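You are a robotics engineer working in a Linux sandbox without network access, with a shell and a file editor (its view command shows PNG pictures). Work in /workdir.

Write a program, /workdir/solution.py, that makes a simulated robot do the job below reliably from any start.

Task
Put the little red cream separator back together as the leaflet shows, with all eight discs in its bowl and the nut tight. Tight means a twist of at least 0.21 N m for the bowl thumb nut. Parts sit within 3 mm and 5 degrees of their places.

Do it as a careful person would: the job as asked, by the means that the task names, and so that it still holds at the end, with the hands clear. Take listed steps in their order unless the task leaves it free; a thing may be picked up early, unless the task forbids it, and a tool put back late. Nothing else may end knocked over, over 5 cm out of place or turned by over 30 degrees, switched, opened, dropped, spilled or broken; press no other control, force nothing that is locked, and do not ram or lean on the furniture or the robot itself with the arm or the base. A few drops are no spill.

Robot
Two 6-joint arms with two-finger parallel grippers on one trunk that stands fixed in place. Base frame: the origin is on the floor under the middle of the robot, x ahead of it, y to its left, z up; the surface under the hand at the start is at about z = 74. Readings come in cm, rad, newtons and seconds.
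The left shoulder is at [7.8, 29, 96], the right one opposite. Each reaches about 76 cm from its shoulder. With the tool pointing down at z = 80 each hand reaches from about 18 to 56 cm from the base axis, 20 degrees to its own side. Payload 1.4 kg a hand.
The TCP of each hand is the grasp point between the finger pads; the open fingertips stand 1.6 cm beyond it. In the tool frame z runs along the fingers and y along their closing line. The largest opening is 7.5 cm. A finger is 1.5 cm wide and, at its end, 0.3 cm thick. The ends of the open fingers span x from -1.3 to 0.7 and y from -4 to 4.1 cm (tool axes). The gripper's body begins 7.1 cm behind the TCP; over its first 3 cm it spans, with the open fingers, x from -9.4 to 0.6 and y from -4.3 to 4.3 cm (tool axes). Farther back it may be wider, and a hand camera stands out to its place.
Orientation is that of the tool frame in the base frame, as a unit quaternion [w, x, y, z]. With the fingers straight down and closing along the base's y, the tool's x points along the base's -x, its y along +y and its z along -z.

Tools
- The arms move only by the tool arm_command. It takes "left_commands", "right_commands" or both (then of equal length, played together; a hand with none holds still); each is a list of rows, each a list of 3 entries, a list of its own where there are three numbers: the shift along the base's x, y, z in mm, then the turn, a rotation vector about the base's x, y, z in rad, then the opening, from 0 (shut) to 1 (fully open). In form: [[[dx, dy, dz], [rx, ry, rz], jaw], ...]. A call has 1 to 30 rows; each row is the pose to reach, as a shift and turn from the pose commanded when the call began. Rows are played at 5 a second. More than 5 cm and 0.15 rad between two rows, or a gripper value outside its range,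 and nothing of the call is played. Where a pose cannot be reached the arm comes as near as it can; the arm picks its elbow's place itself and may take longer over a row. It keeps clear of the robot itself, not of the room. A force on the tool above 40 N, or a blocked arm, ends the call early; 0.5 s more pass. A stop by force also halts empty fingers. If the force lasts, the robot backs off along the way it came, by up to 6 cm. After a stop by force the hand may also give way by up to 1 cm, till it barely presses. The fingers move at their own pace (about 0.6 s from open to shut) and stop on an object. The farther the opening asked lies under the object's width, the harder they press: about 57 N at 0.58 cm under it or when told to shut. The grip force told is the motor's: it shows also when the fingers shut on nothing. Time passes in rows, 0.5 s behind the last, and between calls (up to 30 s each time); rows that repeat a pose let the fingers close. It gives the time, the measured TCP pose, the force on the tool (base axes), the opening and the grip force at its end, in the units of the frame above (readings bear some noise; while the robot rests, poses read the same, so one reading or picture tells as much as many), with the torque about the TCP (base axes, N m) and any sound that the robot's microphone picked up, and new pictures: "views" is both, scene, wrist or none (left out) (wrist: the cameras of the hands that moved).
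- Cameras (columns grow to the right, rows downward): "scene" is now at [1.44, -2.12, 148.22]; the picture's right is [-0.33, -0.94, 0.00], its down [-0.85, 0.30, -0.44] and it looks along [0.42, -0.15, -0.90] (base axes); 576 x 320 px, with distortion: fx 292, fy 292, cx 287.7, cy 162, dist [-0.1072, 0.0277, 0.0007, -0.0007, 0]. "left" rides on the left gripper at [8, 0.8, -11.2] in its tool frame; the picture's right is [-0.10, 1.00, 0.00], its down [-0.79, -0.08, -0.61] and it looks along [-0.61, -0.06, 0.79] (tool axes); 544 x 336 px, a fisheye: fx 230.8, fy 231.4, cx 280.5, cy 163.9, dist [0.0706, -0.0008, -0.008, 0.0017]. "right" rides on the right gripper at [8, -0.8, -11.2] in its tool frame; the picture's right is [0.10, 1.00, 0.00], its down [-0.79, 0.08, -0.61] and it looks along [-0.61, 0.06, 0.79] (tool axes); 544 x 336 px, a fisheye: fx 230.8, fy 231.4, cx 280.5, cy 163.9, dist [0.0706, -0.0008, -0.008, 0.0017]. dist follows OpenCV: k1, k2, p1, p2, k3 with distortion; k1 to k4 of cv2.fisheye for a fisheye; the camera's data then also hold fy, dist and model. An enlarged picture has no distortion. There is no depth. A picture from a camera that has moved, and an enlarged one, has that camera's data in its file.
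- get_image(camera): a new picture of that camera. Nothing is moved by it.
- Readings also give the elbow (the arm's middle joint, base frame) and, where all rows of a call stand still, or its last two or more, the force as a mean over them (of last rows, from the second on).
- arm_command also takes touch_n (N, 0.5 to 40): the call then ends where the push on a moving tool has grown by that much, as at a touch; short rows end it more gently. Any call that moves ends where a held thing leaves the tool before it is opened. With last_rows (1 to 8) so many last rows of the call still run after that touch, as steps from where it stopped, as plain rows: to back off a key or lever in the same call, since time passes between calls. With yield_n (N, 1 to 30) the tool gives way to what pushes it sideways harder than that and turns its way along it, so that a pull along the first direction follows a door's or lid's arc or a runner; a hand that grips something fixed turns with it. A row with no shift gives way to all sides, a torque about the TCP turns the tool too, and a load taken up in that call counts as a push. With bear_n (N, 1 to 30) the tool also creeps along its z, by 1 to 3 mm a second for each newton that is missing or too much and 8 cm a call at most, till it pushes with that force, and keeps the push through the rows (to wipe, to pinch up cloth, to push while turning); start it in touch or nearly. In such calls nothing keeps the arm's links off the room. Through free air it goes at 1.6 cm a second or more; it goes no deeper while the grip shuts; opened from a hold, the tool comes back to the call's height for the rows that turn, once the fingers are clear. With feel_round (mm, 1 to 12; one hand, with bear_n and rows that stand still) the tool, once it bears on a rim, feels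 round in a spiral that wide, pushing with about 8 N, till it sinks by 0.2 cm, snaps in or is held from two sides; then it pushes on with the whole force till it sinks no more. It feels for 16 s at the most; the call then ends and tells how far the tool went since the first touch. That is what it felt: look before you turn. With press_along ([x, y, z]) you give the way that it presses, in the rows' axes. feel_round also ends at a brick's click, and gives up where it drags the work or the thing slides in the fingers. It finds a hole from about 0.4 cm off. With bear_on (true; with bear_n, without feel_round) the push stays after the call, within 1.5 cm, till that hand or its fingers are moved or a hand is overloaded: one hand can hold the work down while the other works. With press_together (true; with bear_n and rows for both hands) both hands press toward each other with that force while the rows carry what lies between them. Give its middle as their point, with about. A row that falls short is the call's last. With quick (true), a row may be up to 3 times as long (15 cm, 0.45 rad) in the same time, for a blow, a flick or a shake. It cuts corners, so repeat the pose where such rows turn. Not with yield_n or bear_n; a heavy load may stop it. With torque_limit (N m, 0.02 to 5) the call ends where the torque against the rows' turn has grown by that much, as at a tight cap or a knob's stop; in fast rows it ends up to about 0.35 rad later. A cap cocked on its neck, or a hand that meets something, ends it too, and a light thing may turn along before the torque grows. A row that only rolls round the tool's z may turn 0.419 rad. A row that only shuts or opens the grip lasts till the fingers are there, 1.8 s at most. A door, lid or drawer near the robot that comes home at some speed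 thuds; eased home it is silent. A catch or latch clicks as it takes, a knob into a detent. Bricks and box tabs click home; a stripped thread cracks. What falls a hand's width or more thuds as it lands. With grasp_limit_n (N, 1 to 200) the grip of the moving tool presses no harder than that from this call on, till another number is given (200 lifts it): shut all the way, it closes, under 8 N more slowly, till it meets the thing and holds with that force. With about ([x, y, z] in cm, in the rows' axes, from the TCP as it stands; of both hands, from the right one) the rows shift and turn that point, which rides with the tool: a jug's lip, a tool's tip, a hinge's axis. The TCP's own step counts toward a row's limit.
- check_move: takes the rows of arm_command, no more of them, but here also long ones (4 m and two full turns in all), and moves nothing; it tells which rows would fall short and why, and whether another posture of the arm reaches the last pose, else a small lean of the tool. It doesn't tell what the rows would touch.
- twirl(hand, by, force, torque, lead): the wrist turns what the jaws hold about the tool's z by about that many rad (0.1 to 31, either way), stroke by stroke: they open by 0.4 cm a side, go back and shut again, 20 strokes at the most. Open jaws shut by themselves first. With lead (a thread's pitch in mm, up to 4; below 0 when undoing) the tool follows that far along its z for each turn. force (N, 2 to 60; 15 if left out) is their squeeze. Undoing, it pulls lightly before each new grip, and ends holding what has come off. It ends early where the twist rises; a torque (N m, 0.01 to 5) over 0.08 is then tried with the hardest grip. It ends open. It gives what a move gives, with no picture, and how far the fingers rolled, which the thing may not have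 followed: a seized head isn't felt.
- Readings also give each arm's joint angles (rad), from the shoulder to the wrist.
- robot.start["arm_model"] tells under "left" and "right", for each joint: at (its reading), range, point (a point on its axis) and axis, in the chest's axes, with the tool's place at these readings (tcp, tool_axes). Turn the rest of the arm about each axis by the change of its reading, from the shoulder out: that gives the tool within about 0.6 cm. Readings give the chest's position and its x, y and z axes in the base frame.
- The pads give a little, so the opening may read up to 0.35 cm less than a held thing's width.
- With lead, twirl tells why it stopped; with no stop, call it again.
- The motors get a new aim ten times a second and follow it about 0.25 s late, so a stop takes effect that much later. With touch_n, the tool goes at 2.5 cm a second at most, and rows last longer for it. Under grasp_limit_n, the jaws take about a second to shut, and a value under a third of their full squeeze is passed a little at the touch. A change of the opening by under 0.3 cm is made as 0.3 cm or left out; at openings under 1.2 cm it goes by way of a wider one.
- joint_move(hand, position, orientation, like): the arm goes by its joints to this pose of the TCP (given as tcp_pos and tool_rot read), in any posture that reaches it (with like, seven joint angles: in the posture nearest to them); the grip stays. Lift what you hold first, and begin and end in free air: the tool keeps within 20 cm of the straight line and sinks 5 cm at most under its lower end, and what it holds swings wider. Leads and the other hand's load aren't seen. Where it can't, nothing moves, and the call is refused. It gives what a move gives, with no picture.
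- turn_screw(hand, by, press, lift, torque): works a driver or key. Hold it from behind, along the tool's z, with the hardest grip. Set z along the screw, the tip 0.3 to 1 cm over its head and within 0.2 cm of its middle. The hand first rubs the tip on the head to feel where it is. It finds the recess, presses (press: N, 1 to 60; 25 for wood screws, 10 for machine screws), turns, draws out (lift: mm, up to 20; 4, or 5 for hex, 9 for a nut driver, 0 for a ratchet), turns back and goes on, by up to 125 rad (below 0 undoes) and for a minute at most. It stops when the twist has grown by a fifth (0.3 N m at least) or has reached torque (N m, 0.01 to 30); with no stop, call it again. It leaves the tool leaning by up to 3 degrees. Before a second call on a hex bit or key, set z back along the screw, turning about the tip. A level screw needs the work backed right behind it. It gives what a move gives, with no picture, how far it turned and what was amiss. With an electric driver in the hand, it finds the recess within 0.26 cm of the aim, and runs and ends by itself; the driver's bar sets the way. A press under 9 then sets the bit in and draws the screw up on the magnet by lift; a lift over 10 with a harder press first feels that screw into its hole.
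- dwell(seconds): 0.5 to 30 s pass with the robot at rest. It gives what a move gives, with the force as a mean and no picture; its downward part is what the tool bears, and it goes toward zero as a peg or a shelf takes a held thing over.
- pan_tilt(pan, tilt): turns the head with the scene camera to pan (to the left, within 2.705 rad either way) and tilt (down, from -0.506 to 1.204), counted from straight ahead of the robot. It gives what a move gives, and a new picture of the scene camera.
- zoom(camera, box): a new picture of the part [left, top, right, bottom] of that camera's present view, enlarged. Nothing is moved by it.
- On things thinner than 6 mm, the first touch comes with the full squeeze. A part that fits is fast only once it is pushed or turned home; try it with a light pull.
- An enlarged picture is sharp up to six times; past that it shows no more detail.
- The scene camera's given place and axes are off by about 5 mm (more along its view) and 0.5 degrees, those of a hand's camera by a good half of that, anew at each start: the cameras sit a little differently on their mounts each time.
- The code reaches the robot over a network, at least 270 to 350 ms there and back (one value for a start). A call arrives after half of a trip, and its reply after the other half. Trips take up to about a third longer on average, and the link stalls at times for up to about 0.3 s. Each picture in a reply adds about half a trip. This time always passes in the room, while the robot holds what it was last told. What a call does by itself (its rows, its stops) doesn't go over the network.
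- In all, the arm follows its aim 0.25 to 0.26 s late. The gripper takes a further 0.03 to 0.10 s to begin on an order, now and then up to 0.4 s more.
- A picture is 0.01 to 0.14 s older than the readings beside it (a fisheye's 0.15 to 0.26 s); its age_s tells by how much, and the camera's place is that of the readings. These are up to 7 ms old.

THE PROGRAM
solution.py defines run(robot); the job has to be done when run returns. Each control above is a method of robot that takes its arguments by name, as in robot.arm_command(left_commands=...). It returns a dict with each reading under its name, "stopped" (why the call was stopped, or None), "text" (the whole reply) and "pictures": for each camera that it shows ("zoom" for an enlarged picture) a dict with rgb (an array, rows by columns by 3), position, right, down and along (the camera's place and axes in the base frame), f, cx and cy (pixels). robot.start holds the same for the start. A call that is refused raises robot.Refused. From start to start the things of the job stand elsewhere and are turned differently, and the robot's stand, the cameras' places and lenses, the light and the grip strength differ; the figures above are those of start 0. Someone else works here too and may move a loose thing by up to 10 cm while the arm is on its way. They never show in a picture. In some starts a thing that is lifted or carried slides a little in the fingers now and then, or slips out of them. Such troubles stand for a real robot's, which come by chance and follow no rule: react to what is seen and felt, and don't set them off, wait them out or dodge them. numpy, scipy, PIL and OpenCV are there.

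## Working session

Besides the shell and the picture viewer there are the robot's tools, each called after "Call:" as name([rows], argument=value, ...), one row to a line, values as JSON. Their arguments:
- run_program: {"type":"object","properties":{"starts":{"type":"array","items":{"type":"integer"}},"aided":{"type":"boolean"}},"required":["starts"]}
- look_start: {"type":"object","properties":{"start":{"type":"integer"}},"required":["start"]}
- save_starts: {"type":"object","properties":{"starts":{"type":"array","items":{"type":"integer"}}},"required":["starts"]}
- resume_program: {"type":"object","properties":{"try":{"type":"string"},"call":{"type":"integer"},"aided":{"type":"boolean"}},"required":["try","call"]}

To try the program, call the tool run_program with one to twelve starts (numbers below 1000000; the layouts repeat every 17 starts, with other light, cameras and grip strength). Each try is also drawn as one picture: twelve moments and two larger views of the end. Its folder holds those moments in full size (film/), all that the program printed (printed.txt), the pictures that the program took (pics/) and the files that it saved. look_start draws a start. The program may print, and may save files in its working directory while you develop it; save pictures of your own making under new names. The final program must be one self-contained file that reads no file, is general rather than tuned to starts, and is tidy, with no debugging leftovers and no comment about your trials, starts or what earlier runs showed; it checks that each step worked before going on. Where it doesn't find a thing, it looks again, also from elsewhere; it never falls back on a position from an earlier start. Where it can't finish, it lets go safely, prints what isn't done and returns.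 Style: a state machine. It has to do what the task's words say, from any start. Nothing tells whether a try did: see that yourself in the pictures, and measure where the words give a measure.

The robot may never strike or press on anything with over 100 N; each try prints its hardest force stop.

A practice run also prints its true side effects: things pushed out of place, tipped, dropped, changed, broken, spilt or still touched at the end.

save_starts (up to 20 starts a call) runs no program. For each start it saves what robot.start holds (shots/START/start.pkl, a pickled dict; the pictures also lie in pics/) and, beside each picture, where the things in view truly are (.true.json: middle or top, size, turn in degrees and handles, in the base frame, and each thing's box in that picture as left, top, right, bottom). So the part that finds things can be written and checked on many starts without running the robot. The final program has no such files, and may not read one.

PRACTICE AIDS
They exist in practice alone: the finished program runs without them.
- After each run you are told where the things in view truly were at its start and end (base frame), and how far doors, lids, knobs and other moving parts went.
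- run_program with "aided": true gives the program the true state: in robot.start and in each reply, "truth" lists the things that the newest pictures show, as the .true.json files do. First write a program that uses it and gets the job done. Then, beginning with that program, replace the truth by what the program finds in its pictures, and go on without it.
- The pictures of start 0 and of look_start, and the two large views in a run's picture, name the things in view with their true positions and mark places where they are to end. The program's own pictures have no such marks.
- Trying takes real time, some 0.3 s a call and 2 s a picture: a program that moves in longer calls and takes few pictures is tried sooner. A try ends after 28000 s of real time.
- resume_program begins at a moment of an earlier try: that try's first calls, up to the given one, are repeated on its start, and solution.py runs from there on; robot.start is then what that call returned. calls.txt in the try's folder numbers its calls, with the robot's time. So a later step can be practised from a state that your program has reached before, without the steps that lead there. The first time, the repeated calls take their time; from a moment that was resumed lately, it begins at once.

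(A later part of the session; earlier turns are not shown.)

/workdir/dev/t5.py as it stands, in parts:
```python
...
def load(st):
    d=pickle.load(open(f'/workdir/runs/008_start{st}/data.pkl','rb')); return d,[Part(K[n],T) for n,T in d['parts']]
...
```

```bash
cd /workdir; cat dev/src/g_job.py dev/dbg.py dev/resume.sh dev/build.sh dev/lg.sh dev/show.py
```

```text
# ---------------------------------------------------------------- the job

class Failure(Exception):
    """The job can't go on."""


def lined_up(T, target, keep_bearing):
    """The target, turned about its axis to be nearest to the pose unless its bearing matters."""
    return target if keep_bearing else pose(target[:3, 3], swing(T[:3, 2], target[:3, 2]) @ T[:3, :3])


class Job:
    """A state machine: each state is a method that returns the next state."""

    def __init__(self, robot):
        self.robot = robot
        self.world = World(robot)
        self.steps = list(STEPS)
        self.arm = self.part = self.plan = self.load = None
        self.attempts = 0

    def note(self, *what):
        pass

    @property
    def step(self):
        return self.steps[0]

    @property
    def grip(self):
        return GRIPS[self.step.kind]

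    @property
    def tower(self):
        return [part for part in self.world.parts if part.seated]

    @property
    def support(self):
        return self.world.of_kind(self.step.on)[0]

    @property
    def held(self):
        return Body(self.load.pieces, self.arm.tool @ self.load.T)

    def seat(self):
        """Where the part of this step belongs."""
        support = self.support
        seat = support.T @ pose(UP * self.step.height)
        if self.step.bearing is not None:
            seat = seat @ spin(yaw_of(self.world.stand.T) + self.step.bearing - yaw_of(seat))
        return seat

    def clear_height(self):
        """Height over the seat at which the part passes over the tower."""
        return max(part.top for part in self.tower) - self.seat()[2, 3] + 1.2

    def travel(self, arm, goal, **options):
        stopped = arm.move(route(self.world, arm, goal, self.load if arm is self.arm else None), **options)
        self.note("travel", stopped)
        return stopped

    def park(self, arm):
        if np.linalg.norm((arm.tool - arm.parked())[:3, 3]) > 3:
            self.travel(arm, arm.parked())

    def take_over(self, arm):
        """Makes this arm the one that works."""
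        for other in self.world.arms:
            if other is not arm:
                self.park(other)
        self.arm = arm
        if not arm.calibrated:
            self.calibrate(arm)

    def calibrate(self, arm):
        """Looks at the table from a few sides to learn the arm's errors."""
        stand, side = self.world.stand.position, np.sign(arm.turret[1])
        height = max(body.top for body in self.world.bodies()) + 10
        fingers_found, views = False, 0
        for aside, back, turned, tilt in ((22, 8, 25, 15), (5, 9, -20, 25), (15, 14, 0, 20), (10, 5, 10, 30)):
            way = (stand + [0, side * aside, 0] - arm.turret) * [1, 1, 0]
            place = arm.turret * [1, 1, 0] + unit(way) * min(np.linalg.norm(way) - back, 44) + UP * height
            heading = np.arctan2(way[1], way[0]) - side * turned * DEG
            self.travel(arm, pose(place, tool_axes(heading, tilt * DEG)), opening=FULL_OPENING)
            fingers_found = fingers_found or arm.find_fingers()
            views += fingers_found and self.world.locate_camera(arm.look_round())
            if views == 2:
                arm.calibrated = True
                return
        raise Failure(f"the {arm.side} hand's camera can't find its bearings")

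    def descend(self, goal, touch, speed=SLOW):
        """Moves straight to the goal and stops at a touch.  Returns the height that is left."""
        for _ in range(3):
            before = self.arm.tool[2, 3]
            stopped = self.arm.move([(goal, True, speed)], free=False, touch_n=touch)
            left = self.arm.tool[2, 3] - goal[2, 3]
            self.note("descend", stopped, left)
            if not stopped or left < 0.15 or before - self.arm.tool[2, 3] < 0.15:
                break
        return left

    # ------------------------------------------------------------ states

    def survey(self):
        world = self.world
        for arm in world.arms:
            arm.move([(arm.parked(), False, FAST)])
        for pan in (-0.15, 0.5, -0.8):
            for guess in search(world.head.aim(pan, 1.0), STAND, pose((45, 0, MAT)), (30, 55), 2):
                centre = guess[:3, 3]
                pictures = [world.head.look(centre + [1, 0, 1], 60)]
                world.admit(world.sightings(pictures[0], STAND, centre, (6, 6), False))
                if world.parts:
                    world.stand.seated = True
                    pictures += [world.head.look(centre + [1, aside, 1], 60) for aside in (27, -32)]
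                    world.find_in(pictures, centre, (28, 56))
                    return self.look_elsewhere if world.missing() else self.choose
        raise Failure("the stand is not found")

    def look_elsewhere(self):
        world = self.world
        for offset in ((-14, 34), (14, 34), (-14, -42), (12, -42), (-14, 0), (14, 0), (0, 58), (0, -64)):
            centre = world.stand.position + (*offset, 1)
            if world.find_in([world.head.look(centre, 60)], centre, (20, 30)):
                return self.choose
        raise Failure("not found: " + ", ".join(kind.name for kind in world.missing()))

    def choose(self):
        """Picks the part, the arm and the grip for the next step."""
        if not self.steps:
            return self.finish
        world, step = self.world, self.step
        parts = [part for part in world.of_kind(step.kind) if not part.seated]
        self.part = min(parts, key=lambda part: np.linalg.norm(part.position - world.stand.position))
        plans = [best_plan(world, arm, self.part, raised(self.seat(), step.drop), self.clear_height() - step.drop + 0.5,
                           self.tower, step.bearing is not None) for arm in world.arms]
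        if not any(plans):
            raise Failure(f"no arm can bring the {step.kind.name} to its place")
        self.plan = min(filter(None, plans), key=lambda plan: plan.cost + (plan.arm is not self.arm))
        if not self.plan.arm.calibrated:
            self.take_over(self.plan.arm)
            return self.choose
        self.take_over(self.plan.arm)
        return self.approach

    def approach(self):
        """Brings the open hand over the part and measures where that is."""
        world, arm, part = self.world, self.arm, self.part
        self.travel(arm, raised(part.T @ self.plan.hold, pick_rise(part)), opening=self.grip.opening)
        picture = arm.look(part.points())
        fit = world.observe(picture, part, tries=3)
        self.note("approach", picture, fit)
        if fit.support < GOOD_FIT:
            raise Failure(f"the {part.kind.name} is not where it was")
        return self.grasp

    def grasp(self):
        arm, part, grip = self.arm, self.part, self.grip
        goal = part.T @ self.plan.hold
        arm.move([(goal @ inverse(self.plan.hold) @ raised(self.plan.hold, pick_rise(part) - 1.5), True, BRISK)])
        self.descend(goal, 15)
        arm.settle(goal)
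        self.note("at grip", twist_to(arm.tool, goal))
        arm.set_opening(0, 2, grasp_limit_n=grip.force)
        self.note("closed", arm.width)
        if abs(arm.width - grip.width + 0.1) > 0.35:
            raise Failure(f"the {part.kind.name} is not in the fingers")
        return self.lift

    def lift(self):
        world, arm, part = self.world, self.arm, self.part
        world.take_out(part)
        contact = self.plan.contact
        slip = apply(inverse(arm.tool) @ part.T @ self.plan.hold, contact) - contact
        self.load = Body(part.pieces, pose(slip * [1, 0, 1]) @ inverse(self.plan.hold))
        if part.kind is RING:       # it is squashed between the fingers
            across, squash = self.plan.hold[:3, 1], 1 - (arm.width + 0.1) / (2 * RING.shape.radius)
            self.load.pieces = [(RING.shape, pose(rotation=np.eye(3) - squash * np.outer(across, across)))]
        arm.move([(raised(arm.tool, pick_rise(part)), True, 1.0)])
        self.note("lifted", arm.width)
        return self.carry

    def carry(self):
        self.travel(self.arm, raised(self.plan.target, self.clear_height() - self.step.drop) @ inverse(self.load.T))
        return self.align

    def measure(self):
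        """Measures the tower and the held part in one picture.  Returns whether both were seen."""
        world, arm = self.world, self.arm
        rim = [part for part in self.tower if part.kind.shape.radius > 5][-1]
        points = np.vstack([self.held.points(), rim.T[:3, 3] + Lathe.revolve((5.2, rim.kind.shape.height), np.arange(8) * np.pi / 4)])
        picture = arm.look(points)
        marks = list(dict.fromkeys([rim, self.support, self.tower[-1]]))
        fits = [world.observe(picture, part, [self.held]) for part in marks]
        pivot = apply(arm.tool, self.plan.contact)
        for scale in (1, 3):
            prior = spread(np.array([0.2, 0.04, 0.2]) * scale, np.array([1, 3, 1]) * scale * DEG, arm.tool[:3, :3])
            fit = match(picture, [self.held], world.screens(picture, [self.held]), pivot, prior, tries=3)
            if fit.support > GOOD_FIT:
                self.load.T = inverse(arm.tool) @ motion(fit.twist, pivot) @ self.held.T
                break
        self.note("measure", picture, fits, fit)
        return fit.support > GOOD_FIT and any(fit.support > GOOD_FIT for fit in fits)

    def tool_over_seat(self, height):
        target = lined_up(self.held.T, self.seat() @ pose(UP * height), self.step.bearing is not None)
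        return target @ inverse(self.load.T)

    def align(self):
        """Lines the part up with its seat, first over the tower and then just over the seat's mouth."""
        arm, height = self.arm, self.step.mouth + 0.5
        if not self.measure():
            raise Failure(f"the {self.step.kind.name} is not seen in the hand")
        arm.move([(self.tool_over_seat(self.clear_height() - 0.3), True, SLOW), (self.tool_over_seat(height), True, 1.0)])
        for _ in range(3):
            if not self.measure():
                raise Failure(f"the {self.step.kind.name} is not seen in the hand")
            miss = twist_to(self.held.T, self.tool_over_seat(height) @ self.load.T)
            self.note("align", miss)
            arm.settle(self.tool_over_seat(height), 0.06)
            if np.linalg.norm(miss[:2]) < 0.3 and np.linalg.norm(miss[3:]) < 3 * DEG:
                break
        return self.insert

    def insert(self):
        left = self.descend(self.tool_over_seat(self.step.drop), 12)
        self.note("inserted", left, twist_to(self.arm.tool, self.tool_over_seat(self.step.drop)))
        return self.release

    def release(self):
        arm = self.arm
        rise = self.clear_height() - self.step.drop + 0.5
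        self.part.T = lined_up(self.held.T, self.seat(), False)
        arm.set_opening(self.grip.opening, 2)
        self.load = None
        arm.move([(raised(arm.tool, 1.5), True, SLOW), (raised(arm.tool, max(rise, pick_rise(self.part))), True, BRISK)])
        return self.verify

    def verify(self):
        """Looks whether the part sits on its seat."""
        world, part, support = self.world, self.part, self.support
        picture = self.arm.look(np.vstack([part.points(), support.points()[support.points()[:, 2] > part.position[2] - 1]]))
        for mark in dict.fromkeys([world.stand, support]):
            world.observe(picture, mark, [part])
        world.parts.append(part)
        turns = 3 * DEG if len(part.pieces) > 1 else 0.01 * DEG
        world.belief.renew(part, spread([0.12, 0.12, 0.3], [2 * DEG, 2 * DEG, turns]), support.rates(part.position))
        fit = world.observe(picture, part, tries=3)
        miss = twist_to(lined_up(part.T, self.seat(), self.step.bearing is not None), part.T)
        self.note("verify", picture, fit, miss)
        if fit.support < GOOD_FIT or np.abs(miss[:3]).max() > 1.0:
            raise Failure(f"the {part.kind.name} is not on its seat")
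        part.seated = True
        self.steps.pop(0)
        return self.choose

    def finish(self):
        for arm in self.world.arms:
            self.park(arm)
        return None


def run(robot):
    job = Job(robot)
    state = job.survey
    try:
        while state:
            state = state()
    except Failure as failure:
        print("Not done:", failure)

# ---- dev harness
import pickle, time, zlib, base64, traceback, io
np.set_printoptions(precision=2,suppress=True,linewidth=200)
class Counter:
    def __init__(s,robot,n=0): s._r=robot; s.n=n; s.start=robot.start; s.Refused=robot.Refused; s.clock=0
    def __getattr__(s,name):
        f=getattr(s._r,name)
        def g(**k):
            r=f(**k); REC.append((s.n+1,name,k,{a:b for a,b in r.items() if a!='pictures'})); s.n+=1; s.clock=r.get('clock',s.clock)
            if 'sound' in r.get('text','').lower() or 'heard' in r.get('text','').lower(): LOG.append(f"   [{s.n}] SOUND "+' | '.join(l for l in r['text'].split('\n') if 'sound' in l.lower() or 'heard' in l.lower())[:200])
            if r.get('stopped'): LOG.append(f"   [{s.n}] STOP "+str(r['stopped'])[:200])
            return r
        return g
LOG=[]; REC=[]
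def fmt(x):
    if isinstance(x,Fit): return 'fit(%.2f/%d %s %s)'%(x.support,x.count,x.twist[:3].round(2),(x.twist[3:]/DEG).round(1))
    if isinstance(x,np.ndarray) and x.shape==(6,): return '%s %s'%(x[:3].round(2),(x[3:]/DEG).round(1))
    if isinstance(x,list): return ' '.join(fmt(y) for y in x)
    if isinstance(x,float): return '%.2f'%x
    return str(x)
def note(job,*what):
    n=job.robot.n; items=[]
    for x in what:
        if isinstance(x,Picture):
            a=x.source if isinstance(x.source,Arm) else None
            d=dict(rgb=x.rgb,T=x.T.copy(),f=x.focal,c=x.centre,lens=x.lens,k=x.k,what=what[0],parts=[(p.kind.name,p.T.copy(),p.holder is not None) for p in job.world.parts],held=(job.part.kind.name,job.held.T) if job.load else None,tool=a.tool if a else None,width=a.width if a else None)
            pickle.dump(d,open(f'p{n:04d}.pkl','wb'))
        else: items.append(fmt(x))
    a=job.arm
    if a is not None and what[0] in('descend','closed','lifted','inserted','twist'): items.append('F%s g%.0f'%(np.array(a.reply[a.side+'_force']).round(0),a.reply.get(a.side+'_grip_force',0)))
    LOG.append(f"  [{n} {job.robot.clock:.0f}s] "+' '.join(items))
Job.note=note
def statics():
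    S={'k'+k.name:k for k in KINDS}; S.update({'p'+k.name:k.pieces for k in KINDS}); S.update({'s%d'%i:s for i,s in enumerate(STEPS)}); S.update(PEG=PEG,BARS=BARS,SOCKET=SOCKET,ringshape=RING.shape)
    S.update({'c'+n:v for n,v in globals().items() if isinstance(v,type) and n in('Job','World','Belief','Head','Arm','Part','Body','Plan','Kinematics','Calibration','Picture','Target','Stage')}); return S
def freeze(job):
    S={id(v):k for k,v in statics().items()}; S[id(job.robot)]='robot'
    class P(pickle.Pickler):
        def persistent_id(s,o):
            if isinstance(o,Picture): return 'view' if o is job.world.head.view else 'none'
            if isinstance(o,np.ndarray) and o.dtype==np.uint8 and o.ndim==3: return 'img%d,%d'%o.shape[:2]
            return S.get(id(o))
    b=io.BytesIO(); v=job.world.head.view; pickle.dump(None if v is None else dict(position=v.T[:3,3],right=v.T[:3,0],down=v.T[:3,1],along=v.T[:3,2],f=v.focal[0],fy=v.focal[1],cx=v.centre[0],cy=v.centre[1],model=v.lens,dist=v.k),b); P(b).dump(job); return zlib.compress(b.getvalue())
def thaw(blob,robot):
    b=io.BytesIO(zlib.decompress(blob)); v=pickle.load(b); S=statics(); S['robot']=robot; S['none']=None
    if v: S['view']=Picture({**v,'rgb':np.zeros((320,576,3),np.uint8)})
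    class U(pickle.Unpickler):
        def persistent_load(s,k): return np.zeros((*map(int,k[3:].split(',')),3),np.uint8) if k.startswith('img') else S[k]
    job=U(b).load()
    if v: S['view'].source=job.world.head
    return job
RESUME=None; STOP_AT=None; HOOK=None
def run(robot):
    if RESUME:
        n,name,blob=RESUME; robot=Counter(robot,n); job=thaw(base64.b64decode(blob),robot); state=getattr(job,name)
    else:
        robot=Counter(robot); job=Job(robot); state=job.survey
    t0=time.time(); end='done'
    try:
        if HOOK: state=HOOK(job,state)
        while state:
            name=state.__name__; k=len(STEPS)-len(job.steps)
            if name in('choose','insert','tighten','release','verify','grasp','align'): open(f's{robot.n:04d}_{k}_{name}.bin','wb').write(freeze(job))
            if name=='choose' and STOP_AT is not None and k>=STOP_AT: end='stopped'; break
            if name=='approach' and job.plan: LOG.append(f"== step {k} {job.step.kind.name} {job.arm.side} cost {job.plan.cost:.1f} tilt {angle_between(job.plan.hold[:3,2],-UP)/DEG:.0f} at {job.part.position}")
            elif name not in('choose','grasp','lift','carry','align','insert','release','verify'): LOG.append('-> '+name)
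            state=state(); open('log.txt','w').write('\n'.join(LOG)+'\n')
    except Failure as f: end='FAILURE '+str(f)
    except Exception: end='CRASH '+traceback.format_exc()[-700:]
    pickle.dump((({a:b for a,b in robot.start.items() if a!='pictures'}),REC),open('rec.pkl','wb'))
    LOG.append(end); open('log.txt','w').write('\n'.join(LOG)+'\n')
    print(end,'| step',len(STEPS)-len(job.steps),'real %.0f s'%(time.time()-t0))
#!/bin/bash
# usage: dev/resume.sh RUN CALL [extra files]
cd /workdir; f=$(ls runs/$1/s$(printf %04d $2)_*.bin | head -1); name=${f##*_}; name=${name%.bin}; shift 2
n=$(basename $f | cut -c2-5 | sed 's/^0*//')
echo "RESUME=($n,'$name','$(base64 -w0 $f)')" > /tmp/resume.py; dev/build.sh dev/dbg.py /tmp/resume.py "$@"; echo $f $(wc -c < solution.py)
#!/bin/bash
# usage: dev/build.sh [extra files appended]
cd /workdir; cat dev/src/*.py > dev/core.py; cat dev/core.py "$@" > solution.py; python3 -m py_compile solution.py
#!/bin/bash
# dev/lg.sh RUN [from-pattern] : compact log
sed -n "/${2:-.}/,\$p" /workdir/runs/$1/log.txt | grep -v 'travel None' | sed 's/-0\. /0 /g; s/-0\.\]/0]/g; s/\([0-9]\)\. /\1 /g; s/\([0-9]\)\.\]/\1]/g; s/\([ [(-]\)0\./\1./g; s/  */ /g; s/\[ /[/g; s/ \]/]/g' | cut -c1-230
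import sys,pickle
from draw import *
K={k.name:k for k in KINDS}
def bodies(d):
    B=[Body(K[n].pieces,T) for n,T,h in d['parts']]
    if d['held']: B.append(Body(K[d['held'][0]].pieces,d['held'][1]))
    return B
def one(f,raw=False,k=1,gamma=.8):
    d=pickle.load(open(f,'rb')); p=undump(d); B=bodies(d)
    sc=[gripper_body(d['tool'],d['width'])] if d['tool'] is not None else []
    im=overlay(p,[] if raw else B,sc,k=k,gamma=gamma)
    cv2.putText(im,f.split('/')[-2][-9:]+' '+f.split('/')[-1][1:5]+' '+d['what'],(4,14),0,.5,(255,255,0),1); return im
if __name__=='__main__':
    a=sys.argv[1:]; raw='-r' in a; k=2 if '-2' in a else 1; a=[x for x in a if x[0]!='-']
    ims=[]
    for x in a:
        r,ns=x.split(':'); import glob; D=glob.glob(f'/workdir/runs/{r}')[0]
        ims+=[one(f'{D}/p{int(n):04d}.pkl',raw,k) for n in ns.split(',')]
    save(ims,cols=min(len(ims),3 if len(ims)!=4 else 2))
```

```bash
cd /workdir; dev/lg.sh 017_start9; cat dev/lag.py; cat runs/017_start9/calls.txt | tail -22 | cut -c1-200
```

```text
-> survey
== step 0 bowl base right cost .0 tilt 15 at [49.92 -7.3 74.95]
 [13 56s] approach fit(.71/352 [-.11 .08 .02] [.2 .3 0])
 [15 61s] descend None -.08 F[0 0 2] g0
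 [17 63s] at grip [-.08 0 -.08] [-.1 .2 .1]
 [18 65s] closed 1.33 F[-1 -1 0] g38
 [19 68s] lifted 1.33 F[0 0 -3] g38
 [21 73s] measure fit(.70/335 [.01 .1 -.03] [.2 .1 -.2]) fit(.67/294 [-.08 -.01 .04] [.1 .2 0])
 [23 75s] measure fit(.74/331 [.03 -.04 -.02] [0 0 -.1]) fit(.67/294 [-.01 -.01 .01] [0 -.1 0])
 [23 75s] align [-.08 -.03 -.34] [0 .6 0]
 [26] STOP stopped in row 6 (right hand): the force on the tool changed by as much as was asked; the commanded pose now lies on the row's line, as far along as the tool got
 [26 80s] descend stopped in row 6 (right hand): the force on the tool changed by as much as was asked; the commanded pose now lies on the row's line, as far along as the tool got 1.43 F[-2 0 1] g38
 [27] STOP stopped in row 4 (right hand): the force on the tool changed by as much as was asked; the commanded pose now lies on the row's line, as far along as the tool got
 [27 82s] descend stopped in row 4 (right hand): the force on the tool changed by as much as was asked; the commanded pose now lies on the row's line, as far along as the tool got 1.43 F[2 0 2] g38
 [27 82s] inserted 1.43 [.24 .14 -1.43] [.2 -.2 0] F[2 0 2] g38
 [30 86s] verify fit(.03/356 [-.02 0 -.03] [0 -.3 0]) [0 -.01 .01] [0 0 0]
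FAILURE the bowl base is not on its seat
import sys,pickle
from core import *
np.set_printoptions(precision=1,suppress=True,linewidth=200)
S0=pickle.load(open('/workdir/shots/0/start.pkl','rb'))
def series(run,side):
    start,REC=pickle.load(open(f'/workdir/runs/{run}/rec.pkl','rb')); m=start.get('arm_model',S0['arm_model'])
    K=Kinematics(m[side],np.array(start['chest position']))
    def rd(r):
        w,x,y,z=r[side+'_tool_rot']; return pose(r[side+'_tcp_pos'],Rotation.from_quat([x,y,z,w]).as_matrix())
    cmd=rd(start); q0=K.solve(cmd[None])[0][0]; qc0=q0; out=[]
    for n,name,k,r in REC:
        if side+'_tcp_pos' not in r: continue
        rows=k.get(side+'_commands')
        if rows:
            P=np.array([motion(np.r_[np.array(a)/10,b],cmd[:3,3])@cmd for a,b,_ in rows]); cmd=P[-1]
            if r['stopped'] or 'out of reach' in r['text']: cmd=rd(r)
            q=np.array(r[side+'_joint angles'])[JOINTS]; qp=K.solve(rd(r)[None])[0][0]; qc=K.solve(cmd[None])[0][0]
            out.append(dict(qp=qp,t=r['clock'],n=n,rows=len(rows),q=q,dq=q-q0,dc=qc-qc0,lag=qc-q,cart=twist_to(rd(r),cmd),F=r[side+'_force'],stop=r['stopped'],K=K,path=K.solve(P)[0])); q0=q; qc0=qc
    return out
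if __name__=='__main__':
    for o in series(sys.argv[1],sys.argv[2]): print(o['n'],o['rows'],'dcmd',(o['dc']*1e3).clip(-99,99).round(),'dq',(o['dq']*1e3).clip(-99,99).round(),'lag',(o['lag']*1e3).round(1),'mm',o['cart'][:3]*10,'S' if o['stop'] else '')
9 45.8 s get_image
10 50.3 s arm_command
11 50.6 s get_image
12 56.0 s arm_command
13 56.3 s zoom
14 58.3 s arm_command
15 61.0 s arm_command
16 62.1 s arm_command
17 63.1 s arm_command
18 65.2 s arm_command
19 67.6 s arm_command
20 72.7 s arm_command
21 73.1 s zoom
22 75.3 s arm_command
23 75.7 s zoom
24 77.2 s arm_command
25 78.2 s arm_command
26 80.4 s arm_command
27 82.0 s arm_command
28 83.5 s arm_command
29 86.4 s arm_command
30 86.7 s zoom
```

```bash
cd /workdir; dev/lg.sh 017_start0 'step 0'; dev/lg.sh 017_start4 'step 0'; python3 - <<'E'
import pickle
s,R=pickle.load(open('runs/017_start9/rec.pkl','rb'))
for n,name,k,r in R[-9:]:
    if name=='arm_command':
        rows=k.get('left_commands') or k.get('right_commands')
        print(n,len(rows),[round(x,1) for x in rows[-1][0]],{a:b for a,b in k.items() if 'commands' not in a}); print(r['text'][:900]); print()
E
```

```text
== step 0 bowl base right cost .8 tilt 25 at [49.3 3.18 74.9]
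 [13 51s] approach fit(.57/349 [-.55 .41 .51] [.6 -.1 .1])
 [15 56s] descend None .45 F[0 0 1] g0
 [17 59s] at grip [.06 .05 -.05] [-.1 .2 -.3]
 [18 61s] closed 1.32 F[2 2 1] g36
 [19 64s] lifted 1.32 F[6 4 -2] g36
 [21 69s] measure fit(.60/346 [.05 0 -.02] [0 .2 -.1]) fit(.52/300 [-.07 -.05 .04] [-.3 -.1 0])
 [23 72s] measure fit(.61/299 [-.07 .04 -.05] [0 .2 0]) fit(.53/300 [-.01 0 .01] [.1 -.1 0])
 [23 72s] align [.04 -.18 -.23] [-.3 .6 0]
 [26 77s] descend None -.01 F[1 1 2] g36
 [26 77s] inserted -.01 [-.03 .05 .01] [0 .1 0] F[1 1 2] g36
 [29 82s] verify fit(.51/350 [.01 -.01 .1] [.4 -.6 0]) [.04 .01 .11] [.4 -.6 0]
== step 1 bowl ring left cost 2.1 tilt 25 at [49.63 11.74 75.9]
 [37 105s] approach fit(.72/186 [-.76 .1 -.18] [.4 .7 .3])
 [39 109s] descend None -.01 F[-5 1 1] g0
 [41 111s] at grip [-.02 -.17 .29] [-.2 -.1 -.4]
 [42 116s] closed 2.66 F[0 0 0] g12
 [43 118s] lifted 2.66 F[-1 0 -1] g12
CRASH ~~~~~~^^^^^
 File "solution.py", line 1708, in freeze
 b=io.BytesIO(); v=job.world.head.view; pickle.dump(None if v is None else dict(position=v.T[:3,3],right=v.T[:3,0],down=v.T[:3,1],along=v.T[:3,2],f=v.focal[0],fy=v.focal[1],cx=v.centre[0],cy=v.centre[1],model=v.lens,dist=v.k),b); 
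 ~~~~~~~~~^^^^^
_pickle.PicklingError: Can't pickle <class '<run_path>.Lathe'>: import of module '<run_path>' failed

== step 0 bowl base left cost 2.1 tilt 30 at [54.88 3.67 74.95]
 [13 39s] approach fit(.69/350 [-.28 .18 -.26] [.3 .7 .1])
 [15 44s] descend None .07 F[3 -1 2] g0
 [17 46s] at grip [-.01 -.03 .16] [.2 .2 .1]
 [18 48s] closed 1.34 F[2 -1 1] g36
 [19 50s] lifted 1.34 F[-1 1 -3] g36
 [21 54s] measure fit(.67/348 [.01 -.06 .08] [-.1 .1 0]) fit(.62/293 [-.03 .02 .03] [-.2 0 0])
 [23 57s] measure fit(.68/308 [-.03 .04 -.03] [.1 .1 0]) fit(.64/293 [0 0 0] [0 0 0])
 [23 57s] align [-.28 -.09 -.09] [0 .2 0]
 [26] STOP stopped in row 3 (left hand): the force on the tool changed by as much as was asked; the commanded pose now lies on the row's line, as far along as the tool got
 [26 62s] descend stopped in row 3 (left hand): the force on the tool changed by as much as was asked; the commanded pose now lies on the row's line, as far along as the tool got 1.69 F[-2 4 -3] g36
 [27] STOP stopped in row 3 (left hand): the force on the tool changed by as much as was asked; the commanded pose now lies on the row's line, as far along as the tool got
 [27 63s] descend stopped in row 3 (left hand): the force on the tool changed by as much as was asked; the commanded pose now lies on the row's line, as far along as the tool got 1.21 F[-2 3 -3] g36
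 [28] STOP stopped in row 3 (left hand): the force on the tool changed by as much as was asked; the commanded pose now lies on the row's line, as far along as the tool got
 [28 64s] descend stopped in row 3 (left hand): the force on the tool changed by as much as was asked; the commanded pose now lies on the row's line, as far along as the tool got .67 F[-1 0 -2] g37
 [28 64s] inserted .67 [.1 -.04 -.67] [-.4 -.3 0] F[-1 0 -2] g37
 [31 69s] verify fit(.70/350 [-.05 0 -.02] [-.1 0 0]) [-.04 0 -.02] [-.1 0 0]
== step 1 bowl ring left cost 3.8 tilt 30 at [55.2 12.22 75.9]
 [33 77s] approach fit(.70/199 [-.24 -.09 -.01] [.4 .3 .2])
 [35 81s] descend None -.17 F[0 1 0] g0
 [37 83s] at grip [.13 -.07 .22] [-.1 -.3 .1]
 [38 88s] closed 2.75 F[0 1 0] g8
 [39 89s] lifted 2.75 F[-3 0 -2] g9
CRASH ~~~~~~^^^^^
 File "solution.py", line 1708, in freeze
 b=io.BytesIO(); v=job.world.head.view; pickle.dump(None if v is None else dict(position=v.T[:3,3],right=v.T[:3,0],down=v.T[:3,1],along=v.T[:3,2],f=v.focal[0],fy=v.focal[1],cx=v.centre[0],cy=v.centre[1],model=v.lens,dist=v.k),b); 
 ~~~~~~~~~^^^^^
_pickle.PicklingError: Can't pickle <class '<run_path>.Lathe'>: import of module '<run_path>' failed

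22 5 [1.4, -1.1, -20.6] {}
clock: 75.3
left_tcp_pos: [25.81, 46.78, 103.84]
left_tool_rot: [0.18, -0.334, 0.923, 0.067]
left_force: [0.1, 0.5, 0.1]
left_wrist_torque: [-0.03, 0.01, 0.0]
left_width: 7.5
left_grip_force: 0.0
left_joint angles: [-0.702, -0.211, 0.0, 1.784, 1.183, 1.571, -0.005]
left_elbow: [3.32, 27.69, 121.8]
right_tcp_pos: [40.77, -20.09, 91.35]
right_tool_rot: [0.128, -0.095, 0.987, 0.013]
right_force: [0.6, 1.0, -1.0]
right_wrist_torque: [-0.02, 0.05, -0.02]
right_width: 1.33
right_grip_force: 38.9
right_joint angles: [0.278, 0.295, 0.0, 1.738, 0.852, 1.59, 0.082]
right_elbow: [15.3, -27.39, 121.29]
right joints allow a turn about the tool's z of: [1.92, -2.269]
chest position: [-0.01, -0.01, 96.01]
chest axes: [[1.0, 0.0, 0.0], [0.0, 1.0, 0.0], [0.0, 0.0, 1.0]]
head pan, tilt: [-0.148, 1.002]

24 1 [2.4, 1.0, -0.5] {}
clock: 77.2
left_tcp_pos: [25.81, 46.78, 103.84]
left_tool_rot: [0.18, -0.334, 0.923, 0.067]
left_force: [0.8, 1.0, -0.9]
left_wrist_torque: [-0.03, 0.02, -0.01]
left_width: 7.5
left_grip_force: 0.1
left_joint angles: [-0.702, -0.211, 0.0, 1.784, 1.183, 1.571, -0.005]
left_elbow: [3.32, 27.69, 121.8]
right_tcp_pos: [40.81, -20.08, 91.15]
right_tool_rot: [0.126, -0.095, 0.987, 0.014]
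right_force: [-0.5, 0.2, -1.2]
right_wrist_torque: [-0.05, 0.04, -0.01]
right_width: 1.33
right_grip_force: 38.5
right_joint angles: [0.276, 0.302, 0.0, 1.738, 0.848, 1.588, 0.082]
right_elbow: [15.52, -27.3, 121.19]
right joints allow a turn about the tool's z of: [2.094, -2.269]
chest position: [-0.01, -0.01, 96.01]
chest axes: [[1.0, 0.0, 0.0], [0.0, 1.0, 0.0], [0.0, 0.0, 1.0]]
head pan, tilt: [-0.148, 1.002]

25 1 [-3.3, -1.0, -2.2] {}
clock: 78.2
left_tcp_pos: [25.81, 46.78, 103.84]
left_tool_rot: [0.18, -0.334, 0.923, 0.067]
left_force: [1.4, -0.2, 0.0]
left_wrist_torque: [-0.01, 0.02, -0.02]
left_width: 7.5
left_grip_force: 0.2
left_joint angles: [-0.702, -0.211, 0.0, 1.784, 1.182, 1.571, -0.005]
left_elbow: [3.32, 27.69, 121.8]
right_tcp_pos: [40.69, -20.2, 90.96]
right_tool_rot: [0.122, -0.096, 0.988, 0.015]
right_force: [-1.0, -0.4, 0.2]
right_wrist_torque: [0.04, -0.03, 0.01]
right_width: 1.33
right_grip_force: 38.1
right_joint angles: [0.272, 0.304, 0.0, 1.742, 0.85, 1.583, 0.079]
right_elbow: [15.52, -27.3, 121.19]
right joints allow a turn about the tool's z of: [2.094, -2.094]
chest position: [-0.01, -0.01, 96.01]
chest axes: [[1.0, 0.0, 0.0], [0.0, 1.0, 0.0], [0.0, 0.0, 1.0]]
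head pan, tilt: [-0.148, 1.002]

26 6 [-0.3, 2.3, -21.1] {'touch_n': 12}
clock: 80.4
left_tcp_pos: [25.81, 46.77, 103.83]
left_tool_rot: [0.18, -0.334, 0.923, 0.067]
left_force: [0.7, -0.4, -0.1]
left_wrist_torque: [-0.02, 0.0, 0.01]
left_width: 7.5
left_grip_force: 0.0
left_joint angles: [-0.7, -0.211, 0.0, 1.784, 1.182, 1.571, -0.005]
left_elbow: [3.32, 27.69, 121.8]
right_tcp_pos: [40.47, -20.13, 90.41]
right_tool_rot: [0.12, -0.096, 0.988, 0.014]
right_force: [-1.9, -0.5, 0.8]
right_wrist_torque: [-0.01, 0.02, -0.01]
right_width: 1.33
right_grip_force: 38.3
right_joint angles: [0.276, 0.305, 0.0, 1.761, 0.833, 1.585, 0.08]
right_elbow: [15.6, -27.29, 121.18]
right joints allow a turn about the tool's z of: [1.92, -2.269]
chest position: [-0.01, -0.01, 96.01]
chest axes: [[1.0, 0.0, 0.0], [0.0, 1.0, 0.0], [0.0, 0.0, 1.0]]
head pan, tilt: [-0.148, 1.002]
stopped in row 6 (right hand): the force on the tool changed by as much as was asked; the commanded pose

27 4 [1.7, 1.2, -17.1] {'touch_n': 12}
clock: 82.0
left_tcp_pos: [25.81, 46.77, 103.83]
left_tool_rot: [0.18, -0.334, 0.923, 0.067]
left_force: [0.0, -0.5, 0.3]
left_wrist_torque: [0.0, -0.02, 0.0]
left_width: 7.5
left_grip_force: 0.2
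left_joint angles: [-0.7, -0.211, 0.0, 1.784, 1.182, 1.571, -0.005]
left_elbow: [3.32, 27.69, 121.8]
right_tcp_pos: [40.47, -20.15, 90.42]
right_tool_rot: [0.121, -0.096, 0.988, 0.013]
right_force: [1.9, 0.5, 1.6]
right_wrist_torque: [-0.03, 0.05, 0.01]
right_width: 1.33
right_grip_force: 37.8
right_joint angles: [0.276, 0.304, 0.0, 1.763, 0.831, 1.587, 0.079]
right_elbow: [15.5, -27.3, 121.21]
right joints allow a turn about the tool's z of: [2.094, -2.269]
chest position: [-0.01, -0.01, 96.01]
chest axes: [[1.0, 0.0, 0.0], [0.0, 1.0, 0.0], [0.0, 0.0, 1.0]]
head pan, tilt: [-0.148, 1.002]
stopped in row 4 (right hand): the force on the tool changed by as much as was asked; the commanded pose no

28 2 [0.0, 0.0, 0.0] {}
clock: 83.5
left_tcp_pos: [25.81, 46.77, 103.84]
left_tool_rot: [0.18, -0.334, 0.923, 0.067]
left_force: [-0.8, -0.9, 0.0]
left_mean force: [0.0, -0.02, -0.06]
left_wrist_torque: [0.0, 0.0, -0.01]
left_width: 7.5
left_grip_force: 0.2
left_joint angles: [-0.7, -0.211, 0.0, 1.784, 1.182, 1.571, -0.005]
left_elbow: [3.32, 27.69, 121.8]
right_tcp_pos: [40.48, -20.13, 90.42]
right_tool_rot: [0.122, -0.097, 0.988, 0.015]
right_force: [0.2, 0.3, 0.5]
right_mean force: [0.11, 0.02, 0.28]
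right_wrist_torque: [-0.02, 0.07, -0.02]
right_width: 3.64
right_grip_force: 0.1
right_joint angles: [0.276, 0.304, 0.0, 1.765, 0.827, 1.585, 0.079]
right_elbow: [15.5, -27.3, 121.21]
right joints allow a turn about the tool's z of: [2.094, -2.269]
chest position: [-0.01, -0.01, 96.01]
chest axes: [[1.0, 0.0, 0.0], [0.0, 1.0, 0.0], [0.0, 0.0, 1.0]]
head pan, tilt: [-0.148, 1.002]

29 10 [0.0, 0.0, 56.9] {}
clock: 86.4
left_tcp_pos: [25.81, 46.78, 103.84]
left_tool_rot: [0.18, -0.334, 0.923, 0.067]
left_force: [0.4, 0.1, 0.1]
left_wrist_torque: [-0.03, 0.01, 0.0]
left_width: 7.5
left_grip_force: 0.1
left_joint angles: [-0.7, -0.211, 0.0, 1.784, 1.182, 1.571, -0.005]
left_elbow: [3.32, 27.69, 121.8]
right_tcp_pos: [40.51, -20.09, 95.89]
right_tool_rot: [0.125, -0.097, 0.987, 0.016]
right_force: [-3.2, -1.4, -3.6]
right_wrist_torque: [-0.01, -0.05, 0.03]
right_width: 3.64
right_grip_force: 0.0
right_joint angles: [0.276, 0.269, 0.0, 1.59, 1.033, 1.583, 0.079]
right_elbow: [14.7, -27.49, 121.51]
right joints allow a turn about the tool's z of: [2.094, -2.269]
chest position: [-0.01, -0.01, 96.01]
chest axes: [[1.0, 0.0, 0.0], [0.0, 1.0, 0.0], [0.0, 0.0, 1.0]]
head pan, tilt: [-0.148, 1.002]
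```

```bash
cd /workdir/dev; python3 lag.py 017_start9 right | tail -16; python3 lag.py 017_start0 right | tail -15;  python3 lag.py 017_start4 left | tail -24
```

```text
10 10 dcmd [ 99. -99.  99. -99.  99.  99.] dq [ 99. -99.  99. -99.  99.  99.] lag [ 5.9 -3.8  4.4 -1.5  4.4  9.7] mm [-0.7  1.1  0.2] 
12 16 dcmd [ 99.  99. -99.  99. -99. -99.] dq [ 99.  99. -99.  99. -99. -99.] lag [ 3.   5.2 -3.3  2.1  1.3 -3.5] mm [-0.8  0.8 -1.4] 
14 3 dcmd [  4.   8.  53. -53.   2.  -1.] dq [  3.   5.  51. -51.   2.  -2.] lag [ 4.3  7.7 -1.2  0.4  1.8 -2.7] mm [-1.3  1.4 -3.2] 
15 9 dcmd [  1.  32.  99. -99.   1.   6.] dq [  2.  35.  92. -99.   0.   2.] lag [  3.1   5.2   7.1 -10.5   3.    1.7] mm [-1.   0.8 -3.6] 
16 1 dcmd [ -9. -10.   0.  -0.   0.   2.] dq [-4.  0.  6. -7.  4.  0.] lag [-1.5 -4.3  1.6 -3.8 -0.7  3.7] mm [ 1.  -0.6  1.9] 
17 1 dcmd [ -1.  -3. -13.  14.  -5.  -5.] dq [-1. -3. -7.  7. -2.  0.] lag [-1.2 -4.4 -4.3  2.9 -3.7 -0.9] mm [0.5 0.7 3. ] 
18 2 dcmd [-0.  0. -0.  0.  0.  0.] dq [-2.  0. -4.  7. -2. -2.] lag [ 0.8 -4.4 -0.3 -4.1 -1.7  1.1] mm [1.  0.9 2.3] 
19 8 dcmd [ -0. -33. -99.  99.  -0.  -1.] dq [  2. -19. -99.  99.   0.   0.] lag [ -1.6 -18.  -12.2   1.1  -1.9   0.5] mm [ 3.7  1.5 11.8] 
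20 21 dcmd [-99. -99.  99. -99.  36.  99.] dq [-99. -99.  99. -99.  30.  98.] lag [ -2.6 -14.1   2.2  -7.8   4.1   2.3] mm [ 2.  -0.9  4.4] 
22 5 dcmd [ -3.  16.  63. -81.   0.  -8.] dq [ -1.   5.  59. -78.   5.  -2.] lag [ -4.5  -3.    5.7 -11.2  -0.5  -3.5] mm [ 1.2 -1.  -0.2] 
24 1 dcmd [ -2.   9. -10.  -0.  -7.  -1.] dq [-2.  7.  0. -4. -2.  0.] lag [-4.6 -0.7 -4.3 -7.5 -5.3 -4.5] mm [ 3.2 -0.1  1.2] 
25 1 dcmd [-1.  3.  4.  9. -2. -1.] dq [-4.  2.  4.  2. -5. -3.] lag [-1.5  0.2 -4.5 -0.8 -2.  -2. ] mm [1.1 0.1 1. ] 
26 6 dcmd [  6.   2.  23. -16.   5.   4.] dq [  4.   1.  19. -17.   2.   1.] lag [ 0.4  1.7 -0.9  0.1  1.1  0.7] mm [-0.  0.  0.] S
27 4 dcmd [ 1. -2.  2. -2.  2.  0.] dq [ 0. -1.  2. -2.  2. -1.] lag [ 0.9  1.  -1.   0.2  1.5  2. ] mm [0. 0. 0.] S
28 2 dcmd [ 0.  0. -0.  0.  0.  0.] dq [ 0.  0.  2. -4. -2.  0.] lag [ 0.9  1.  -3.   4.2  3.5  2. ] mm [-0.1 -0.2  0. ] 
29 10 dcmd [  0. -37. -99.  99.  -0.   0.] dq [  0. -35. -99.  99.  -2.   0.] lag [ 0.9 -1.2 -7.8  9.5  5.5  2. ] mm [-0.4 -0.6  2.2] 
12 17 dcmd [ 99.  99. -99.  94. -99. -99.] dq [ 99.  99. -99.  92. -99. -99.] lag [ 4.   4.6  8.2 -8.2 -2.4 -7.7] mm [-2.1  1.7 -4.9] 
14 4 dcmd [ 12. -25.  80. -66.   3.  17.] dq [ 14.  -9.  77. -64.   2.   8.] lag [  1.9 -11.7  11.  -10.6  -0.9   1.7] mm [-0.6  2.   3.5] 
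15 9 dcmd [ -3.  29.  99. -99.  -3.  -2.] dq [  0.  16.  97. -99.   0.   0.] lag [ -0.9   1.1  17.  -18.4  -3.5  -0.4] mm [-0.9  0.5 -5.2] 
16 1 dcmd [-1.  0. -0.  0. -1. -5.] dq [ -2.  -2.  20. -17.  -2.  -5.] lag [ 0.2  3.2 -3.1 -1.2 -2.3 -0.2] mm [ 0.1  1.3 -0.6] 
17 2 dcmd [  2.   8. -19.  13.   4.   7.] dq [ 2.  2. -6.  3.  2.  2.] lag [ -0.    9.3 -15.7   9.1  -0.5   5. ] mm [ 0.6  1.8 -0.8] 
18 2 dcmd [ 0. -0.  0. -0.  0.  0.] dq [ -2.   8. -14.   6.   0.   3.] lag [ 2.   1.3 -1.7  3.1 -0.5  2. ] mm [-0.6  0.6 -0.4] 
19 8 dcmd [ -2. -35. -99.  99.  -0.  -1.] dq [ -2. -19. -99.  99.   0.  -1.] lag [  1.9 -14.5 -21.4   4.   -0.7   1.6] mm [ 4.1  4.5 14.9] 
20 22 dcmd [-99. -99.  99. -99.  43.  82.] dq [-99. -99.  99. -99.  37.  82.] lag [ -2.9  -8.4  -0.8 -16.9   4.8   1.9] mm [4.8 1.  4.5] 
22 5 dcmd [ -6.  22.  61. -89. -13. -16.] dq [ -9.  16.  63. -89.  -7.  -9.] lag [  0.6  -2.4  -2.6 -16.5  -1.4  -5.1] mm [3.8 2.5 2.5] 
24 1 dcmd [ -8.  10. -17.  18.  -5.  -2.] dq [-5.  8. -3.  5. -2. -3.] lag [ -2.   -0.3 -16.8  -3.4  -4.4  -4.2] mm [5.3 2.4 5. ] 
25 1 dcmd [-0.  2. -4.  1. -2. -1.] dq [ 2.  0. -6.  2.  2.  1.] lag [ -4.5   1.8 -14.5  -4.5  -8.1  -6.6] mm [5.2 2.  4.4] 
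26 6 dcmd [ -1.  22.  67. -90.  -2.  -0.] dq [ -2.  23.  58. -81.  -2.  -1.] lag [ -3.3   0.9  -5.5 -13.2  -7.9  -5.7] mm [4.1 2.4 2.1] 
27 2 dcmd [-0.  0.  0.  0.  0.  0.] dq [-2.  0. -2.  0. -7. -4.] lag [ -1.3   0.9  -3.5 -13.2  -0.9  -1.7] mm [4.3 1.8 1.4] 
28 10 dcmd [ -1. -58. -99.  99.  -1.  -2.] dq [  0. -50. -99.  99.   0.  -3.] lag [-2.5 -6.9 -5.9  3.8 -1.9 -0.2] mm [1.1 0.2 4. ] 
30 23 dcmd [-99. -99.  95.  99.  38.  27.] dq [-99. -99.  87.  99.  37.  27.] lag [-0.4 -3.5  1.8 -1.  -1.3 -0.1] mm [0.1 0.2 0. ] 
12 10 dcmd [-99.  99. -99. -99. -99. -99.] dq [-99.  99. -99. -99. -99. -99.] lag [-4.6  3.4 10.8 -3.9 -6.5 -6.7] mm [-0.7  2.4 -5.5] 
14 4 dcmd [ -6.  11.  57. -47.  -4.  -0.] dq [ -9.  10.  63. -47.  -9.  -2.] lag [-2.   4.1  5.3 -4.2 -2.  -4.8] mm [-0.3  1.5 -4.1] 
15 9 dcmd [  8.  39.  85. -99.   5.   6.] dq [  2.  35.  86. -99.   0.   0.] lag [ 3.8  8.4  3.9 -4.5  3.1  1. ] mm [-2.1 -0.7 -5.3] 
16 1 dcmd [  0.  -0. -13.   6.   1.  -1.] dq [3. 0. 0. 0. 2. 0.] lag [ 1.2  8.4 -8.7  1.5  1.9  0. ] mm [ 0.4 -0.6 -2.3] 
17 1 dcmd [-2.  1. 10. -6. -1. -2.] dq [ -1.   0.   9. -12.   0.   0.] lag [ 0.7  9.1 -7.8  7.7  1.1 -1.5] mm [-0.9 -0.1 -2.6] 
18 2 dcmd [ 0.  0. -0.  0.  0.  0.] dq [ 0.  3. -4.  5.  0.  0.] lag [ 0.7  6.1 -3.8  2.7  1.1 -1.5] mm [-0.6  0.  -2.5] 
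19 7 dcmd [ -7. -58. -99.  99.  -2.  -2.] dq [ -6. -31. -99.  99.  -2.  -1.] lag [ -0.6 -20.9 -13.   -5.3   1.2  -2.1] mm [ 5.6 -2.4 15.7] 
20 17 dcmd [ 99.  56. -99.  99.  42.  70.] dq [ 99.  56. -99.  99.  40.  69.] lag [  1.4 -20.5   1.5 -21.4   3.5  -0.7] mm [ 3.4 -3.5 12.4] 
22 6 dcmd [  4. -15.  97. -92.   7.   9.] dq [  5. -12.  90. -91.   7.   7.] lag [  0.6 -23.7   8.5 -22.4   3.5   1.7] mm [ 3.  -2.5 11.8] 
24 1 dcmd [ 6. -0.  3.  2.  0.  5.] dq [ -1.  -7.  26. -12.  -2.   2.] lag [  7.1 -16.9 -14.5  -8.    6.    4.6] mm [ 1.4 -6.1 14.8] 
25 2 dcmd [  6.   9. -21.  13.   2.   3.] dq [  8.   1. -24.  12.   4.   4.] lag [  4.7  -9.2 -11.6  -6.9   4.4   3.2] mm [ 1.9 -4.5 10. ] 
26 6 dcmd [-8. 14. 23. 14. -6. -4.] dq [-3.  4. 14.  5. -2.  0.] lag [ 0.1  0.3 -2.9  1.7 -0.1 -1. ] mm [-0.  0. -0.] S
27 6 dcmd [  2.   4.  12. -20.   3.   1.] dq [  2.   5.   7. -17.   2.   0.] lag [ 0.5 -0.3  2.1 -1.6  0.7 -0.1] mm [-0. -0. -0.] S
28 5 dcmd [ -3.   0.  22. -24.  -0.  -1.] dq [ -2.   0.  24. -26.  -2.  -2.] lag [-0.2 -0.1 -0.3  0.6  2.6  1.1] mm [0. 0. 0.] S
29 2 dcmd [ 0.  0. -0.  0.  0.  0.] dq [  0. -12.  18. -11.   0.   0.] lag [ -0.2  11.9 -18.3  11.6   2.6   1.1] mm [ 0.3 -0.4 -1.4] 
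30 13 dcmd [ -3.  59. -99.  99.  -2.  -3.] dq [  0.  64. -99.  99.   2.   0.] lag [-3.5  6.6 13.6 -5.1 -1.3 -1.8] mm [ 0.7  2.  -7.5] 
32 28 dcmd [-99.  79.  99. -99. -99. -99.] dq [-99.  77.  99. -99. -99. -99.] lag [  6.2   8.9  18.4 -22.3  11.4   7.5] mm [-2.2 -0.5 -8.8] 
34 4 dcmd [  4.  16.  31. -49.   9.  12.] dq [  4.   9.  47. -56.   6.   8.] lag [  6.   16.3   2.5 -15.1  14.7  11.4] mm [-1.1 -1.1 -8.8] 
35 5 dcmd [  2.  36.  23. -53.   1.   4.] dq [  2.  42.   9. -43.   3.   2.] lag [  6.4  10.4  16.3 -25.4  12.9  12.9] mm [-2.4 -1.1 -9.4] 
36 1 dcmd [ 0. -8.  1. -0. -3. -0.] dq [ 0.  0.  0. -2. -2.  0.] lag [  6.7   1.9  16.9 -23.7  11.6  12.6] mm [-1.9 -1.9 -5.6] 
37 1 dcmd [ 0. -4.  5. -4. -2.  0.] dq [ 0.  0.  5. -4.  0.  0.] lag [  6.9  -2.5  16.6 -24.2   9.1  12.9] mm [-0.8 -2.8 -3.5] 
38 2 dcmd [-0.  0.  0.  0.  0.  0.] dq [ 1. -5.  3. -3.  0.  4.] lag [  5.9   2.5  13.6 -21.2   9.1   8.9] mm [-0.8 -2.  -4.4] 
39 5 dcmd [ -4. -54. -52.  99.   0.  -1.] dq [ -1. -37. -61.  99.   0.   0.] lag [  2.8 -14.4  22.2 -23.2   9.1   7.9] mm [ 0.5 -1.   1.2] 
40 28 dcmd [ 99. -99. -99.  27.  99.  99.] dq [ 99. -99. -99.   3.  99.  99.] lag [ 5.  11.  -6.2  0.7  7.   4.7] mm [-0.8 -2.3 -3.1] 
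```

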